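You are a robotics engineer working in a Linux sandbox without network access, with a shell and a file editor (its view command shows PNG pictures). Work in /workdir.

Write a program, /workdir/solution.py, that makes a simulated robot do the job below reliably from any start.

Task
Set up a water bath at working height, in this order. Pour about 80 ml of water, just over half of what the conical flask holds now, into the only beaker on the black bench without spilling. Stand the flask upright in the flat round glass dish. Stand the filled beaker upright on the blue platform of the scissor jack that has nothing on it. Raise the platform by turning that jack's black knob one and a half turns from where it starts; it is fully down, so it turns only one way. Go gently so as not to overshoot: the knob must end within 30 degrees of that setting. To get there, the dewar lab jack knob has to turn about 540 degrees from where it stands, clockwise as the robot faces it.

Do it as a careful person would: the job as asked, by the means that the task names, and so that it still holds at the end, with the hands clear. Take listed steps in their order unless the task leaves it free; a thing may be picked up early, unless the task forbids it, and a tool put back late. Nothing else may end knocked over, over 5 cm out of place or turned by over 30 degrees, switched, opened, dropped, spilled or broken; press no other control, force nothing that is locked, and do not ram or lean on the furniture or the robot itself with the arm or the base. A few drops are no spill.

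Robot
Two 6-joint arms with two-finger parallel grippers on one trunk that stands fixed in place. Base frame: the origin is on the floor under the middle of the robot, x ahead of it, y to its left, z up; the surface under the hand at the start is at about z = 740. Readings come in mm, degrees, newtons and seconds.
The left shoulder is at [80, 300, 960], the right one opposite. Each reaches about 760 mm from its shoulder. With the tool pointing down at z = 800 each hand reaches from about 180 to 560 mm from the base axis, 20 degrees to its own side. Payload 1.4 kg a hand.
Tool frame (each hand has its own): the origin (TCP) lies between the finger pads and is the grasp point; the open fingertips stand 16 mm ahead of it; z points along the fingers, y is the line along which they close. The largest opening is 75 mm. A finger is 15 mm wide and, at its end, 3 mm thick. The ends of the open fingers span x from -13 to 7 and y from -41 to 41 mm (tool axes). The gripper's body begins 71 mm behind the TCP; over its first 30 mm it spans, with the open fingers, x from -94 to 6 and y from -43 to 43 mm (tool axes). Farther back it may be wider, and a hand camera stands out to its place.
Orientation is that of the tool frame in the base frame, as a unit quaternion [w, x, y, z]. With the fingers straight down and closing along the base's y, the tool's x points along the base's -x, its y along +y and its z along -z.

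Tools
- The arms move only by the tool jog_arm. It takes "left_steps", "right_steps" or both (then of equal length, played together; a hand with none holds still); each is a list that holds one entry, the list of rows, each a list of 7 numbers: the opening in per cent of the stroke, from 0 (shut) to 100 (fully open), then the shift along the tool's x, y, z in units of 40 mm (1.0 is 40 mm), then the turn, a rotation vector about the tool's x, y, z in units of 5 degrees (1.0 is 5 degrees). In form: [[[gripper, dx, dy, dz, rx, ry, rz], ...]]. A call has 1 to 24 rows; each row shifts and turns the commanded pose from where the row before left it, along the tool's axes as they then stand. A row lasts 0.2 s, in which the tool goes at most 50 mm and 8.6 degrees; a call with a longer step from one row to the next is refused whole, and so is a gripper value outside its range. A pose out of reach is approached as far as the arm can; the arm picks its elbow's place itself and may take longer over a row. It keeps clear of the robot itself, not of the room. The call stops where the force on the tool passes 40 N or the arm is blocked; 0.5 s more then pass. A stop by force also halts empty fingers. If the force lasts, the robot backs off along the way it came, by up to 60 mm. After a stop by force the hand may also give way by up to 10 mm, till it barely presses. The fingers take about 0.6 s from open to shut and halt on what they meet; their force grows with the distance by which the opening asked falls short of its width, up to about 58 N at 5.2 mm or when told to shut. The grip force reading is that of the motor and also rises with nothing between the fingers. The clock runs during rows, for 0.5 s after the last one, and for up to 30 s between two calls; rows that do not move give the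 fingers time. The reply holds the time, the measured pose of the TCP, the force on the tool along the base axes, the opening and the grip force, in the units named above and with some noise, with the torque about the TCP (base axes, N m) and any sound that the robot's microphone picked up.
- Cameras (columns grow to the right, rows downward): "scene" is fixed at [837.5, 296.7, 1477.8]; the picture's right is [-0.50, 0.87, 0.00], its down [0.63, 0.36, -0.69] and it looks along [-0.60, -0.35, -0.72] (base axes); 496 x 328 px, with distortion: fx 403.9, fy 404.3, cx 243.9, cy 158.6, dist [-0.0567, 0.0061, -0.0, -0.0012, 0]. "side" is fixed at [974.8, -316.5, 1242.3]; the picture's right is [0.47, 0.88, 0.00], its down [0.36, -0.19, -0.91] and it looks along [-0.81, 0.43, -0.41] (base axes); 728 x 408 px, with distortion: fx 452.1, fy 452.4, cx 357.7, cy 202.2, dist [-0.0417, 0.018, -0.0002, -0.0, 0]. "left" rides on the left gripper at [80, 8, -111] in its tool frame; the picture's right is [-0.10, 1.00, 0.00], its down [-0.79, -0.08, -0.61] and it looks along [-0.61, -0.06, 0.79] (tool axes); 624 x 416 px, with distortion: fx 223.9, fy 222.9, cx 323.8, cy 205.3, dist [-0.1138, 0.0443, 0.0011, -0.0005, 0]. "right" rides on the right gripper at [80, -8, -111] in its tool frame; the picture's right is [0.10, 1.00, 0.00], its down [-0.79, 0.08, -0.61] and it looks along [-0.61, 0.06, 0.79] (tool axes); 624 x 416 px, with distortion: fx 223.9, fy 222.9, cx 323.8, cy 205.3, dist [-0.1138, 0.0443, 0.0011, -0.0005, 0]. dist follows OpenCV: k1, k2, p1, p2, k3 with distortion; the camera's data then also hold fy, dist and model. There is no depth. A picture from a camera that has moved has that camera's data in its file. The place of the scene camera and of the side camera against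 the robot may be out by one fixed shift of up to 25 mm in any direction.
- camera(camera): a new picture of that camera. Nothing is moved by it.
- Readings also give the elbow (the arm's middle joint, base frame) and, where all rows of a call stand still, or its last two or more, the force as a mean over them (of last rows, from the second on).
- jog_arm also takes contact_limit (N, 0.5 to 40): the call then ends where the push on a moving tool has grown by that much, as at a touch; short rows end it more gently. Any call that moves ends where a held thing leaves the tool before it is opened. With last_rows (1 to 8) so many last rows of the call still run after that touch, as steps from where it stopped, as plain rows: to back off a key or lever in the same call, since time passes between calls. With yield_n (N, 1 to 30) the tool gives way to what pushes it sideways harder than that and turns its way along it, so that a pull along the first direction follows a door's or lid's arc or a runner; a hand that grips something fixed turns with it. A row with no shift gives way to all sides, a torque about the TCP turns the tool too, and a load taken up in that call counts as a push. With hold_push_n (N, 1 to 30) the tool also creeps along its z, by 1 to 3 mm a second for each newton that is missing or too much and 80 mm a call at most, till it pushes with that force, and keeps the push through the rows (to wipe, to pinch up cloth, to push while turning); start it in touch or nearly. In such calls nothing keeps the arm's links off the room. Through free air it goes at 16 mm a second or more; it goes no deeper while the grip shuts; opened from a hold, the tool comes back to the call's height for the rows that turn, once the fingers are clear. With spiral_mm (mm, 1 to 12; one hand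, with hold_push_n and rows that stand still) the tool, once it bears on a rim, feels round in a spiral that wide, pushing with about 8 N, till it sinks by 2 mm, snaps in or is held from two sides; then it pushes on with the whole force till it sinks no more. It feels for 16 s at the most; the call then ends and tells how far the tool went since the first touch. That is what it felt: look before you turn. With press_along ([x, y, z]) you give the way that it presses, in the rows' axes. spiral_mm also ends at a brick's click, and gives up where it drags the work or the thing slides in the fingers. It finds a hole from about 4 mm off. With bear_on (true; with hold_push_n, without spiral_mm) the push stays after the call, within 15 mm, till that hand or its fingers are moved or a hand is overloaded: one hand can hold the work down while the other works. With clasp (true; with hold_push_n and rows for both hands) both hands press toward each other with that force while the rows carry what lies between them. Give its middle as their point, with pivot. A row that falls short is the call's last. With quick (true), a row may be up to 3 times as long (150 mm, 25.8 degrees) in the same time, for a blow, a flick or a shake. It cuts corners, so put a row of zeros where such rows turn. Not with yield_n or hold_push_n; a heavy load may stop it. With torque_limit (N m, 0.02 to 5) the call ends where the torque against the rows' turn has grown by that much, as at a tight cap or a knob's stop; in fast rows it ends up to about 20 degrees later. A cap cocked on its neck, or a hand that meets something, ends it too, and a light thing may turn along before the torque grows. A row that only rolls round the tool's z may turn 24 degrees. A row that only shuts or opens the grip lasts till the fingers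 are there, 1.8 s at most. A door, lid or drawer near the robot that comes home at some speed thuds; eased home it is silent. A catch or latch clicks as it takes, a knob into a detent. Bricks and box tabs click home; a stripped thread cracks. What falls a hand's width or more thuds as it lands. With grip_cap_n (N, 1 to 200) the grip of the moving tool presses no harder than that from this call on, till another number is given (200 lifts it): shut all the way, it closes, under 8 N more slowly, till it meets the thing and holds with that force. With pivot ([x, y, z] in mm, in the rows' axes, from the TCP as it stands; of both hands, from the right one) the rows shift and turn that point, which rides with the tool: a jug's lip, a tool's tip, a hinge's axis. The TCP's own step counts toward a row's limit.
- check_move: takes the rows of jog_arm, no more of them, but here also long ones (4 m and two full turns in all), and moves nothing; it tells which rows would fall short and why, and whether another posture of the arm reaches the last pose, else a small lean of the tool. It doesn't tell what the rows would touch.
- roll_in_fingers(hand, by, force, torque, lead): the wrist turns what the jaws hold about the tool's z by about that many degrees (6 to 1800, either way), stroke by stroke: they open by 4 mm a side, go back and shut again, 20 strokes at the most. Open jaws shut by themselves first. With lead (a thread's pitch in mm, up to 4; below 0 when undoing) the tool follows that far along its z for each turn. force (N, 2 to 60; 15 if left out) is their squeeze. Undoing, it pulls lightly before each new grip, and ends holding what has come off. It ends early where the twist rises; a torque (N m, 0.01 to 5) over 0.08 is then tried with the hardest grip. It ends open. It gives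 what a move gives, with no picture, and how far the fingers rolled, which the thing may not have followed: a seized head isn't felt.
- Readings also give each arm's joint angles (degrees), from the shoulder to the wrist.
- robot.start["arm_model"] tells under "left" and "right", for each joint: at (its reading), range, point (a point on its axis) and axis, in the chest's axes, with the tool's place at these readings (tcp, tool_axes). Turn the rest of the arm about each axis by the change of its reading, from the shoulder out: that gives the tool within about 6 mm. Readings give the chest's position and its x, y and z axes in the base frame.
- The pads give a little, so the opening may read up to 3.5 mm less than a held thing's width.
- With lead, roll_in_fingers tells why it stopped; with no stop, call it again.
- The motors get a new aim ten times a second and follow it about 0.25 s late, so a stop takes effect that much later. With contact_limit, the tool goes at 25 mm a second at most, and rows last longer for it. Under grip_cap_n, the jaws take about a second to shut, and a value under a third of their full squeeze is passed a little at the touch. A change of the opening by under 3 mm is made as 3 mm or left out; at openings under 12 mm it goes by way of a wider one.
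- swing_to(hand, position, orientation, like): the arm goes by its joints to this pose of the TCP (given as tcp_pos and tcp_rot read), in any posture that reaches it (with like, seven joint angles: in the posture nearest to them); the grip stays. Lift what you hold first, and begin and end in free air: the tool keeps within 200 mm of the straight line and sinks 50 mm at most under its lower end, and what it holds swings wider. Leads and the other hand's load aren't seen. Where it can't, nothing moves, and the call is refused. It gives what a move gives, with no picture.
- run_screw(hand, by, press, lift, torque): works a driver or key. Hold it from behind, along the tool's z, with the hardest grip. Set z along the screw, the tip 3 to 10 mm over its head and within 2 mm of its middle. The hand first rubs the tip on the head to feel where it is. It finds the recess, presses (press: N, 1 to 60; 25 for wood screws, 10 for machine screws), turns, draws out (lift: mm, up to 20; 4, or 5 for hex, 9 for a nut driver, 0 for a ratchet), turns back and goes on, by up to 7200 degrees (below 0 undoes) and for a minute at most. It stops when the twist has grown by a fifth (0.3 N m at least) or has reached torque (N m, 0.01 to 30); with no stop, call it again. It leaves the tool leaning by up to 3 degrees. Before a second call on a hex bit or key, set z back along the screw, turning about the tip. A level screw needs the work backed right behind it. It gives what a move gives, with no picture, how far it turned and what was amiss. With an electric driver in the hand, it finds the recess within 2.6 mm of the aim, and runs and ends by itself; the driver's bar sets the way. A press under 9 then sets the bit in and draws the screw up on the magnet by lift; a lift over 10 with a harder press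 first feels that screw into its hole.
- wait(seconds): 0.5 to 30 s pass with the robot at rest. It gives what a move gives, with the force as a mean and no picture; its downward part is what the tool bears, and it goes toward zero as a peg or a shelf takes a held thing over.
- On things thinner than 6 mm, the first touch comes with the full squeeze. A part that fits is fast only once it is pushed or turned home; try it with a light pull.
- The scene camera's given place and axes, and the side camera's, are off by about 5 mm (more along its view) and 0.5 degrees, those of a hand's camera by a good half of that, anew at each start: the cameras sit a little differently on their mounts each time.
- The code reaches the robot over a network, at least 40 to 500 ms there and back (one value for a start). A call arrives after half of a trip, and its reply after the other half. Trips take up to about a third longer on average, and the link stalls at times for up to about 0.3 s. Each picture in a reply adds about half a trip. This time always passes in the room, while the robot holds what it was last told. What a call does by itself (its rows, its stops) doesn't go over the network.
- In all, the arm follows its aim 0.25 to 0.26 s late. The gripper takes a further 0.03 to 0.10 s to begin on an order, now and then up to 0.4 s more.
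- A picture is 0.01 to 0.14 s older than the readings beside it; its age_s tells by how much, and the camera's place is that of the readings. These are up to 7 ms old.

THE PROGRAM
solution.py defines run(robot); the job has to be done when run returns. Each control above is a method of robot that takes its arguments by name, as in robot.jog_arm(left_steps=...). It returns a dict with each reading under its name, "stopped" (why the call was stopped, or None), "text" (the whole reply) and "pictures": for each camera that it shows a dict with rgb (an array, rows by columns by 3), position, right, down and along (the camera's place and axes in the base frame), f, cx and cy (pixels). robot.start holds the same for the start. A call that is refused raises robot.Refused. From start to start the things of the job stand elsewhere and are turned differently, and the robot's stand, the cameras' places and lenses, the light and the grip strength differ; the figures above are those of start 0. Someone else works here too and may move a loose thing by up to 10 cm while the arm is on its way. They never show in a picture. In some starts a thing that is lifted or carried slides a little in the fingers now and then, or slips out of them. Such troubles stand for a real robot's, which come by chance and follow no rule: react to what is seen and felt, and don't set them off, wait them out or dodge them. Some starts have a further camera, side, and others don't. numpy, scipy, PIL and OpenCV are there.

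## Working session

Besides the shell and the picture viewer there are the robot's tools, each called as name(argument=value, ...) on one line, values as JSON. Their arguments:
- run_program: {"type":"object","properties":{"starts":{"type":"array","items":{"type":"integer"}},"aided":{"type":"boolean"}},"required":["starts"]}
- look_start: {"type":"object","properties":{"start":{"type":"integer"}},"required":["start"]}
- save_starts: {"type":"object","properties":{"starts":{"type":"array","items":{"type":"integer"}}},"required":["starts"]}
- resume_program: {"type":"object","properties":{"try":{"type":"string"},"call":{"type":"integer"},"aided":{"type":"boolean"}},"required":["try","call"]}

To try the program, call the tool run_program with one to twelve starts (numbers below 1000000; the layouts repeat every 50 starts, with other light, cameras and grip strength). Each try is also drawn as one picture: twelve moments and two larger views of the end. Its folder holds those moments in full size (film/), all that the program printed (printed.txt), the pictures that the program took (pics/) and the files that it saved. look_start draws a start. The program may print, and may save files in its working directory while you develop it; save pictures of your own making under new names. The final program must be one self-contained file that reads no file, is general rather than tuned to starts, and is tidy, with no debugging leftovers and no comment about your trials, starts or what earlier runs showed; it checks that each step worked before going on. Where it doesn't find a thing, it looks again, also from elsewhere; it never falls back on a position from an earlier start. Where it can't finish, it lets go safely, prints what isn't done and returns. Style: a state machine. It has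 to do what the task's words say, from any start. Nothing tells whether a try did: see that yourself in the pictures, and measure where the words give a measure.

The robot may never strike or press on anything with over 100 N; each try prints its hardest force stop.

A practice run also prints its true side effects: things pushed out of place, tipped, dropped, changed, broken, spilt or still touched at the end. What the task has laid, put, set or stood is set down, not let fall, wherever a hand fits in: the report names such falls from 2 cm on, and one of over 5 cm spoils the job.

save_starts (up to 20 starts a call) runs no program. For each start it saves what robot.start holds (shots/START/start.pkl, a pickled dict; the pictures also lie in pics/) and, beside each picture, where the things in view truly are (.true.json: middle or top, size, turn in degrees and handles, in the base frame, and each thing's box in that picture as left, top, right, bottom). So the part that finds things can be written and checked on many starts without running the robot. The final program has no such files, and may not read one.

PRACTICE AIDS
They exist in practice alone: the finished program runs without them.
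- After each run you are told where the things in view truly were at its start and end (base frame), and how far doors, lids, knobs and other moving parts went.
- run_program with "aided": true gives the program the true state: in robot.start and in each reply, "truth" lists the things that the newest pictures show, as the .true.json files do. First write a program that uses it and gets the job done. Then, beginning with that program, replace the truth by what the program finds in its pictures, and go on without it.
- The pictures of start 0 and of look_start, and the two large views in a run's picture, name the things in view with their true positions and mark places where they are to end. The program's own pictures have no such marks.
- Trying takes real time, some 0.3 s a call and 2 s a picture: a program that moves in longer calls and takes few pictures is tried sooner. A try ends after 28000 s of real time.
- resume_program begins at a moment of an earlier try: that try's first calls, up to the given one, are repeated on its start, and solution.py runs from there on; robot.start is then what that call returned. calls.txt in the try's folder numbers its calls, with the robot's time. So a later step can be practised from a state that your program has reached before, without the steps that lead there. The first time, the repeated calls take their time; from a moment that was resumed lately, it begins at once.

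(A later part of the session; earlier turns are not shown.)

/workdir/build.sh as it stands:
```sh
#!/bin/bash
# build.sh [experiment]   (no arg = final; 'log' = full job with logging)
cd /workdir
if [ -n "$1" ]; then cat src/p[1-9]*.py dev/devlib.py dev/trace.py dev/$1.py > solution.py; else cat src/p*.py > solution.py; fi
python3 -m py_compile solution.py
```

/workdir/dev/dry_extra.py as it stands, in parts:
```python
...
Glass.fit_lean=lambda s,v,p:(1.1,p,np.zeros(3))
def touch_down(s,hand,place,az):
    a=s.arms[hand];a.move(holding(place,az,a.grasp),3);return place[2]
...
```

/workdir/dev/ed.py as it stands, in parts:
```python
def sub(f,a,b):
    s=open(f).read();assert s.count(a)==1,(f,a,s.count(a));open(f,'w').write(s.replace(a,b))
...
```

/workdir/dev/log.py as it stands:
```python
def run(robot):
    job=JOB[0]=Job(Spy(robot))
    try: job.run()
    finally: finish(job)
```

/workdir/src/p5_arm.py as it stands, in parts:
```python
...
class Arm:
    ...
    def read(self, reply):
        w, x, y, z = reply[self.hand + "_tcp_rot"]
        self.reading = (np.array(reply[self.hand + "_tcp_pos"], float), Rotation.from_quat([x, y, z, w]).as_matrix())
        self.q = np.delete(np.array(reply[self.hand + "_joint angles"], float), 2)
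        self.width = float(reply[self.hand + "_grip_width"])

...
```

```bash
cd /workdir && sed -n 1,126p src/p6_plan.py
```

```text
# ---------------------------------------------------------------- what the arms must keep clear of

SHOULDER_PLATE = ((-100, -450, 795), (168, 450, 853))
BENCH_EDGE = -238.0
FAR_FROM_TIPS = np.r_[3:5, 8:28]  # among the balls that cover an arm


def look_pose(hand, point, az, elevation, distance, above=22.0, roll=0.0):
    """Tool pose whose camera looks toward `az` and down at a point that lies `above` degrees up the picture."""
    sight = rot_z(az) @ rot_y(90 + elevation)
    R = sight @ rot_z(90 + roll) @ rot_x(-above) @ CAMERA_AXES[hand].T
    return point - distance * sight[:, 2] - R @ CAMERA_PLACE[hand], R


def arm_balls(arm, q, opening=75.0):
    """Balls (x, y, z, radius) that cover the arm at these joint readings; the first ten are the fingers."""
    points, R = arm.calibration.true_chain(arm.hand, q)
    g = opening / 2
    tool = np.array([(x, s * (g + y), z, r) for s in (1, -1) for x, y, z, r in (
        (-3, 2, 8, 9), (-10, 7, -20, 15), (-15, 13, -55, 20), (-50, 13, -60, 17), (-82, 13, -64, 12))]
        + [(x, y, -84, 24) for x in (-22, -66) for y in (-24, 24)]
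        + [(-44, 0, z, 35) for z in (-115, -145, -175)]
        + [(88, 0, -121, 24), (50, 0, -125, 11), (20, 0, -125, 11)], float)
    upward = unit(points[3] - points[2])
    outward = np.cross(upward, rot_z(-SIDE[arm.hand] * q[0])[:, 1])
    links = [(*(points[3] + 55 * outward), 42), (*points[2], 45), (*points[1], 50)]
    links += [(*(points[1] + (points[2] - points[1]) * t), 38) for t in (0.25, 0.5, 0.75)]
    links += [(*(points[0] + (points[1] - points[0]) * t), 40) for t in (0.4, 0.7)]
    return np.vstack([balls_at(tool, (points[-1], R)), links])


def box_gap(points, low, high):
    d = np.maximum(np.asarray(low) - points, points - np.asarray(high))
    return np.linalg.norm(np.maximum(d, 0), axis=1) + np.minimum(d.max(1), 0)


def post_gap(points, place, radius, top):
    d = np.c_[np.linalg.norm(points[:, :2] - place[:2], axis=1) - radius, points[:, 2] - top]
    return np.linalg.norm(np.maximum(d, 0), axis=1) + np.minimum(d.max(1), 0)


class Room:
    """Free space: above the bench, off the robot, the jack, the glassware and the clutter round the work area."""

    def __init__(self, jack, posts=(), other_arm=None, ceiling_of_unknown=None):
        self.jack, self.posts, self.other_arm, self.unknown = jack, list(posts), other_arm, ceiling_of_unknown

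    def hides(self, eye, point):
        """Whether the robot's body, or a tall thing that stands elsewhere, is in the way of a look at a point."""
        share = np.linspace(0, 1, 15)
        line = eye + (point - eye) * share[:, None]
        tall = [post for post in self.posts if apart(post[0], point) > 75 and post[2] > point[2] + 50]
        return (np.min([box_gap(line, *SHOULDER_PLATE)] + [post_gap(line, *post) for post in tall], axis=0) < 42 * share).any()

    def gaps(self, balls, bench=True):
        p, own = balls[:, :3], self.jack.to_own(balls[:, :3])
        gaps = [p[:, 2] - BENCH * bench,
                box_gap(p, *SHOULDER_PLATE),
                post_gap(p, np.array([-40.0, 0]), 40, 2000),
                box_gap(own, (*-PLATE_HALF, 0), (*PLATE_HALF, PLATE_TOP)),
                box_gap(own, (-128, -28, 0), (0, 28, PLATE_TOP)),
                box_gap(own, (139, 124, 0), (900, 900, 905)), box_gap(own, (60, 360, 0), (900, 900, 818)) - 27,
                box_gap(own, (115, -900, 0), (900, -280, 935)), box_gap(own, (0, -900, 0), (900, -325, 785)),
                box_gap(own, (-120, -900, 0), (900, -570, 960))]
        gaps += [post_gap(p, *post) for post in self.posts]
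        if self.unknown is not None:
            gaps.append(box_gap(own, (-250, -900, 0), (900, 900, self.unknown)))
        gaps = np.min(gaps, axis=0) - balls[:, 3]
        return gaps if self.other_arm is None else np.minimum(gaps, self.arm_gaps(balls))

    def arm_gaps(self, balls):
        apart = np.linalg.norm(balls[:, None, :3] - self.other_arm[None, :, :3], axis=2) - self.other_arm[:, 3]
        return apart.min(1) - balls[:, 3] - 15

    def clearance(self, arm, q, opening=75.0, load=None):
        """Least gap, in mm, between the room and the arm with the balls that it carries (tool axes)."""
        balls = arm_balls(arm, q, opening)
        carried = balls[:0] if load is None else balls_at(load, arm.calibration.true_pose(arm.hand, q))
        outer = np.vstack([balls[:22], carried])
        return min(self.gaps(np.vstack([balls, carried])).min(),
                   (post_gap(outer[:, :3], arm_root(arm.hand), 62, 1010) - outer[:, 3]).min())


def joint_line(hand, a, b, step=30.0, angle=7.0):
    """Joint angles from a (left out) to b, in steps that move the tool by about `step` mm and `angle` degrees."""
    poses = [forward(hand, a + (b - a) * t) for t in np.linspace(0, 1, 5)]
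    need = max(max(np.linalg.norm(v[0] - u[0]) / step, np.linalg.norm(turn_of(u[1].T @ v[1])) / angle)
               for u, v in zip(poses, poses[1:]))
    n = max(1, int(np.ceil(4 * need)))
    return [a + (b - a) * k / n for k in range(1, n + 1)]


def find_route(arm, goal, room, wanted=15.0):
    """A path of joint angles for the empty hand: direct, or by way of raised postures. None if all are blocked."""
    hand, start = arm.hand, arm.target

    def raised(q, up, back=0.0):
        p, R = forward(hand, q)
        for share in (1.0, 0.7, 0.4):
            for lean in (0, 10, 20, 35):
                higher = inverse(hand, (p + share * (up * UP - back * R[:, 2]),
                                        turn(-lean * rot_z(-SIDE[hand] * q[0])[:, 1]) @ R))
                if joint_margin(higher) > 0:
                    return higher
        return q

    at_start, at_goal = (room.clearance(arm, q, arm.width) - 2 for q in (start, goal))
    tucked = np.array([(start[0] + goal[0]) / 2, 0, 80, 60, 90, (start[5] + goal[5]) / 2])
    ways = [[]] + [via for way in ((45, 30), (60, 0), (110, 60), (130, 0), (220, 0)) for via in (
        [raised(start, *way)], [raised(goal, *way)], [raised(start, *way), raised(goal, *way)])]
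    ways += [[raised(start, *way), *middle, raised(goal, *way)] for way in ((110, 60), (130, 0))
             for middle in ([tucked], [np.r_[start[0], tucked[1:]], np.r_[goal[0], tucked[1:]]])]
    best = (None, -6.0)
    for via in ways:
        stations = [start, *via, goal]
        path = [q for a, b in zip(stations, stations[1:]) for q in joint_line(hand, a, b)]
        gone = np.cumsum([np.linalg.norm(forward(hand, a)[0] - forward(hand, b)[0]) for a, b in zip([start] + path, path)])
        needed = np.minimum(wanted, np.minimum(at_start + gone / 8, max(at_goal, 0) + (gone[-1] - gone) / 8))
        spare = min(room.clearance(arm, q, arm.width) - gap for q, gap in zip(path, needed))
        if spare > best[1]:
            best = (path, spare)
        if spare >= 0:
            break
    return best[0]
```

```bash
cd /workdir && python3 - <<'EOF'
exec(open('/workdir/dev/ed.py').read())
sub('src/p6_plan.py','BENCH_EDGE = -238.0\n',"BENCH_EDGE, PAPERS = -238.0, 117.0  # along the jack's x; the bench is bare between them\n")
EOF
./build.sh log && cat dev/trace.py | head -70 && (time python3 dev/dry.py 'range(50)' 2>&1 | tail -54 | cut -c1-150)
```

```text
import traceback,functools
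TRACE=[];JOB=[None]
def tr(*a): TRACE.append('  '*TAG[0].count('/')+'%.0f '%LAST[0].get('time_s',0)+' '.join(map(str,a)))
def tv(name,key):
    for r in [LAST[0]]+QLOG[::-1][:30]:
        for t in r.get('truth') or []:
            if t['name']==name: return t.get(key)
def traced(cls,name,show=True):
    f=getattr(cls,name)
    @functools.wraps(f)
    def g(self,*a,**k):
        old=TAG[0];TAG[0]=(old+'/' if old else '')+name
        try:
            r=f(self,*a,**k)
            if show: tr(name,[getattr(x,'name',x) for x in a if isinstance(x,(str,Glass,int))],'->',getattr(r,'__name__',r if not isinstance(r,View) else ''),note(self,name))
            return r
        except Exception as e:
            tr(name,'!!',repr(e));raise
        finally: TAG[0]=old
    setattr(cls,name,g)
def note(job,name):
    if name=='read_knob': return 'KNOB sum %.1f truth %s'%(job.turned,tv('dewar lab jack knob','now'))
    if name=='survey': return {k.name:v.round(1).tolist() for k,v in job.places.items()}
    if name=='let_go': return [(n[:7],tv(n,'centre'),tv(n,'tilt')) for k,n in NAMES]
    if name in('take','check_grip'): return [(a.width,round(dip_of(a.grasp),1)) for a in job.arms.values() if a.thing]
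    return ''
for n in 'prepare survey locate spot arrange pour fill put_flask_back stand_flask check_flask stand_beaker turn_knob take stand let_go read_knob plan_strokes check_grip recover free_hand withdraw seat_flask aim_at_dish touch_down lower check_beaker'.split(): traced(Job,n)
for n in 'find_jack plan_pour plan_watch carry stroke close_in tip_to'.split(): traced(Job,n,False)
_ml=LevelGauge.millilitres
def millilitres(s,v):
    r=_ml(s,v);a=JOB[0].arms[JOB[0].pourer];tr('ML %.1f floor %.2f tilt %.1f true %s'%(r,s.floor,np.arccos(a.load_pose[1][2,2])/DEG,tv('conical flask','tilt')));return r
LevelGauge.millilitres=millilitres
_fit=fit_in_hand
def fit_in_hand(thing,view,tool,grasp,*a):
    m,g=_fit(thing,view,tool,grasp,*a);tr('FIT',thing.name,'foot shift',((g[0]-grasp[0])@grasp[1]).round(1),'ddip %.1f m %.2f'%(dip_of(g)-dip_of(grasp),m),'true tilt',tv(dict(NAMES)[thing.name],'tilt'));return m,g
_lp=lobe_phase
def lobe_phase(*a):
    r=_lp(*a);tr('lobes %.0f m %.2f'%r);return r
_fl=Glass.fit_lean
def fl(s,*a):
    r=_fl(s,*a);tr('LEAN m %.2f'%r[0],r[1],r[2],'true',tv('conical flask','tilt'));return r
Glass.fit_lean=fl
def finish(job):
    dump(job);open('trace.txt','w').write('\n'.join(TRACE)+'\n')
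multiprocessing.pool.RemoteTraceback: 
"""
Traceback (most recent call last):
  File "/workdir/dev/dry.py", line 70, in dry
    while state and len(seq)<35: W['state']=state.__name__;seq.append(W['state']);state=state()
                                                                                        ~~~~~^^
  File "/workdir/src/p9_job.py", line 107, in arrange
    self.stand(hand, spot)
    ~~~~~~~~~~^^^^^^^^^^^^
  File "/workdir/src/p8_hands.py", line 199, in stand
    if not self.lower(hand, place) and place[2] == BENCH:
           ~~~~~~~~~~^^^^^^^^^^^^^
  File "/workdir/src/p8_hands.py", line 193, in lower
    self.touch_down(hand, place, az, 14)
    ~~~~~~~~~~~~~~~^^^^^^^^^^^^^^^^^^^^^
TypeError: touch_down() takes 4 positional arguments but 5 were given
"""

The above exception was the direct cause of the following exception:

Traceback (most recent call last):
  File "/workdir/dev/dry.py", line 78, in <module>
    R=p.starmap(dry,[(s,jit,seed) for s in S],1)
TypeError: touch_down() takes 4 positional arguments but 5 were given
real	0m24.042s
user	0m45.297s
sys	0m0.449s
```

```bash
cd /workdir && cat dev/dry.py | cut -c1-220
```

```text
"""Offline dry run of the state machine: ideal arms, ideal perception."""
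exec(open('/workdir/dev/load.py').read())
import traceback
class FakeRobot:
    class Refused(Exception): pass
    def __init__(s):
        s.start={}
        for h in SIDE:
            s.start.update({h+'_tcp_rot':[0,0,1,0],h+'_tcp_pos':[395,300*SIDE[h],886],h+'_joint angles':[0,26.7,0,93,60.3,90,0],h+'_grip_width':75,h+'_contact_force':[0,0,0]})
    def wait(s,seconds): W['t']+=seconds
W={}
class FakeView:
    def __init__(s,arm):
        p,R=arm.pose;s.name=arm.hand;s.p=p+R@CAMERA_PLACE[arm.hand];s.R=R@CAMERA_AXES[arm.hand]
def audit(arm,q):
    job=W['job'];posts=[(p,r-(3 if t is BEAKER else 0),p[2]+top) for t,p in W['at'].items() if t is not arm.thing and t not in W['skip'] for r,top in t.posts]
    o=job.arms[OTHER[arm.hand]]
    b=arm_balls(arm,q,arm.width)
    room=Room(job.jack,posts);gi=10+room.gaps(b[10:]).argmin();g=room.gaps(b[10:]).min();ga=Room(job.jack,other_arm=arm_balls(o,o.q,o.width)).arm_gaps(b).min()+15
    for k,v in(('body',g),('arms',ga),('joint',joint_margin(q))):
        if v<W['min'].get(k,(99,))[0]: W['min'][k]=(round(v),sys._getframe(3).f_code.co_name+'<'+sys._getframe(4).f_code.co_name+'<'+W['state']+(' b%d %s'%(gi,job.jack.to_own(b[gi,:3]).round()) if k=='body' else ''))
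def follow(s,path,**o):
    for q in path:
        if len(path)>1: audit(s,q)
        s.target=q
    s.q=s.target;s.reading=s.command=forward(s.hand,s.q);W['t']+=.2*len(path)+.9
    if s.thing is FLASK:
        t=np.arccos(min(1,s.load_pose[1][2,2]))/DEG;W['ml']=max(W['ml'],W['fill']-np.interp(t,(76,79,82,85,88,91,97),(197,166,134,103,74,47,10)))
Arm.follow_joints=follow
def send(s,c,**o):
    W['t']+=.2*len(c)+.9;s.q=s.target;s.reading=forward(s.hand,s.q);s.width=s.opening*.75
    if s.opening==0 or (s.opening<95 and s.opening>80):
        near=[t for t,p in W['at'].items() if np.linalg.norm((p-s.pose[0])[:2])<32 and t in GRIP_WIDTH]
        s.width=GRIP_WIDTH[s.thing or near[0]] if s.thing or near else 15
Arm._send=send
def look(s,spread=0): W['t']+=1.9;W['looks']+=1;return FakeView(s)
Arm.look=Arm.glance=look
def find_jack(s): s.calibration.jack=W['jack']
Rig.find_jack=find_jack
def search(s,views,places,axes=None):
    p=W['at'][s];ok=len(places) and np.linalg.norm(places-p,axis=1).min()<6
    return (p.copy(),1.0) if ok else (p,0.)
Glass.search=search
Glass.refine=lambda s,v,p,a=None:(W['at'][s].copy(),1.)
_let=Job.let_go
def let_go(s,hand,*a):
    t=s.arms[hand].thing;W['at'][t]=a[0];W['n_'+t.name]=W.get('n_'+t.name,0)+1;return _let(s,hand,*a)
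Job.let_go=let_go
exec(open('/workdir/dev/dry_extra.py').read())
def layout(s):
    T=start_truth(s);J=T['dewar lab jack top'];j=Jack(J['top'][0],J['top'][1],J['yaw']+90);return j,tru(s,j)
def dry(s,jitter=0,seed=0):
    j,P=layout(s);rng=np.random.default_rng(seed*100+s)
    W.clear();W.update(jack=j,at={GL[k]:p for k,p in P.items()},t=0,looks=0,ml=0,fill=145,min={},skip=(),state='',note=[])
    job=W['job']=Job(FakeRobot())
    if jitter:
        job.calibration.jack=j;job.places=dict(W['at']);t=list(GL.values())[rng.integers(3)]
        c=job.free_places(t,W['at'][t],100,5);d=np.linalg.norm(c-W['at'][t],axis=1)
        room=Room(j,[(p,o.radius,800) for o,p in W['at'].items() if o is not t]);g=room.gaps(np.c_[c+6*UP,0*d],False)
        c=c[(d>50)&(d<100)&(g>t.radius+jitter)&(j.to_own(c)[:,0]>BENCH_EDGE+t.radius-20)]
        if jitter<0:
            t=(BEAKER,DISH)[-jitter-1];c=plan_grid(W['at'][t],100,3,BENCH).reshape(-1,3);d=np.linalg.norm(c-W['at'][t],axis=1)
            g=real_gap(j.to_own(c),35 if t is BEAKER else 44,[(j.to_own(p),o.radius) for o,p in W['at'].items() if o is not t])
            c=c[(d>40)&(d<100)&(g>4)&(g<14)&(j.to_own(c)[:,0]>BENCH_EDGE+t.radius+15)]
        if len(c): W['at'][t]=c[rng.integers(len(c))];W['note'].append((t.name,j.to_own(W['at'][t])[:2].round().tolist()))
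        job.places={}
    for h in SIDE: job.calibration.errors[h][:6]=rng.normal(0,1,6)*Calibration.SPREAD[:6]*(seed>0)
    state=job.prepare;t0=time.time();seq=[]
    try:
        while state and len(seq)<35: W['state']=state.__name__;seq.append(W['state']);state=state()
        r='ok' if state is None else 'LOOP'
    except Trouble as e: r='FAIL %s: %s @%s'%(W['state'],e,'/'.join(f.name for f in traceback.extract_tb(e.__traceback__)[2:]))
    return '%d %s t=%.0f cpu=%.0f looks=%d ml=%.0f moves=%s %s %s'%(s,r,W['t'],time.time()-t0,W['looks'],W['ml'],W.get('n_beaker',0),W['min'],W['note']+[W.get('kv')])
if __name__=='__main__':
    from multiprocessing import Pool
    S=eval(sys.argv[1]);jit=int(sys.argv[2]) if len(sys.argv)>2 else 0;seed=int(sys.argv[3]) if len(sys.argv)>3 else 0
    with Pool(2) as p:
        R=p.starmap(dry,[(s,jit,seed) for s in S],1)
    import re
    for r in R:
        if len(S)<6 or ' ok ' not in r or min(map(int,re.findall(r"\((-?\d+), '",r)))<0: print(r)
    print('ok',sum(' ok ' in r for r in R),'of',len(R),'moved',[r.split()[0] for r in R if 'moves=1' not in r],'knob views',sorted(int(a) for r in R for a in re.findall(r"t', (\d+)\)\]",r)),'cpu max',max(int(re.search('c
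```

```bash
cd /workdir && grep -n "touch_down" dev/dry_extra.py dev/devlib.py dev/log.py | cut -c1-200; sed -i 's/def touch_down(s,hand,place,az)/def touch_down(s,hand,place,az,n=8)/' dev/dry_extra.py; grep -n "touch_down" dev/dry_extra.py | cut -c1-160; cat dev/devlib.py | cut -c1-200 | head -60
```

```text
dev/dry_extra.py:5:def touch_down(s,hand,place,az):
dev/dry_extra.py:7:Hands.touch_down=touch_down
5:def touch_down(s,hand,place,az,n=8):
7:Hands.touch_down=touch_down


import pickle,time
LOG=[];LAST=[{}];QLOG=[];LAST=[{}];TAG=['']
np.set_printoptions(precision=2,suppress=True,linewidth=170)
_look=Arm.glance
def look(self,*a,**k):
    v=_look(self,*a,**k);c=copy.copy(v);c.layers={};c.free=np.packbits(c.free);c.rgb=cv2.imencode('.png',c.rgb)[1];LOG.append(dict(tag=TAG[0],v=c,truth=LAST[0].get('truth'),t=LAST[0]['time_s'],pose=se
Arm.glance=look
_look2=Arm.look
def look2(self,*a,**k):
    v=_look2(self,*a,**k);l=LOG[-1];l['v'].p,l['v'].R,l['v'].slack=v.p,v.R,v.slack;l['pose']=self.pose;j=self.calibration.jack;l['jack']=j and (*j.origin[:2],j.yaw);return v
Arm.look=look2
_read0=Arm.read
def read0(self,reply):
    _read0(self,reply);self.reply=reply;self.force=np.array(reply.get(self.hand+'_mean force',reply[self.hand+'_contact_force']),float)
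Arm.read=read0
_send=Arm._send
def send(self,commands,**k):
    r=_send(self,commands,**k)
    QLOG.append(dict(tag=TAG[0],hand=self.hand,cmd=inverse(self.hand,self.command),q=self.q,target=self.target,dir=self.direction,sag=self.sag,n=len(commands),force=self.force,t=self.reply['time_s'],w
Arm._send=send
def dump(rig):
    out=[]
    for l in LOG:
        out.append({**l,'v':l['v'].__dict__})
    j=rig.jack
    pickle.dump(dict(views=out,q=QLOG,jack=(*j.origin[:2],j.yaw),errors=rig.calibration.errors),open('log.pkl','wb'))
NAMES=(('flask','conical flask'),('beaker','lab beaker'),('dish','petri dish'))
def truth(r,name): return next((t for t in r.get('truth',[]) if t['name']==name),None)
def true_jack(robot):
    J=truth(robot.start,'dewar lab jack top');return Jack(J['top'][0],J['top'][1],J['yaw']+90)
def true_places(rig,r):
    tj=true_jack(rig.robot);o={}
    for k,n in NAMES:
        t=truth(r,n)
        if t: o[k]=at_height(rig.jack.to_base(tj.to_own(np.array(t['centre'])+(2*heading(t['yaw']) if k=='beaker' else 0))),BENCH)
    return o
def tell(rig,tag,h='right'):
    a=rig.arms[h];r=a.reply;o=[]
    for t in r.get('truth',[]):
        if t['name'] in('conical flask','lab beaker','petri dish'): o.append((t['name'][:7],t['centre'],t['tilt']))
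        if t['name']=='dewar lab jack knob': o.append(('knob',t['now']))
    print(tag,'t',r['time_s'],'err',a.pose[0]-a.aim[0],'dq',a.q-a.target,'w',a.width,'F',a.force,o)
class Spy:
    def __init__(s,r): s.r=r;s.start=r.start;s.Refused=r.Refused
    def __getattr__(s,n):
        f=getattr(s.r,n)
        def g(**k):
            r=f(**k);LAST[0]={**LAST[0],**r};return r
        return g
```

```bash
cd /workdir && (time python3 dev/dry.py 'range(50)' 2>&1 | tail -20 | cut -c1-400); ./build.sh log
```

```text
ok 50 of 50 moved ['0', '3', '8', '13', '15', '19', '20', '23', '26', '27', '28', '31', '32', '33', '35', '46', '49'] knob views [27, 27, 27, 27, 27, 27, 27, 27, 27, 27, 27, 27, 27, 27, 27, 27, 27, 27, 27, 27, 27, 27, 27, 27, 27, 27, 27, 27, 27, 27, 27, 27, 27, 27, 27, 27, 27, 27, 27, 27, 27, 27, 27, 27, 27, 27, 27, 27, 28, 37] cpu max 10 t max 959
real	2m24.491s
user	4m37.874s
sys	0m0.415s
```

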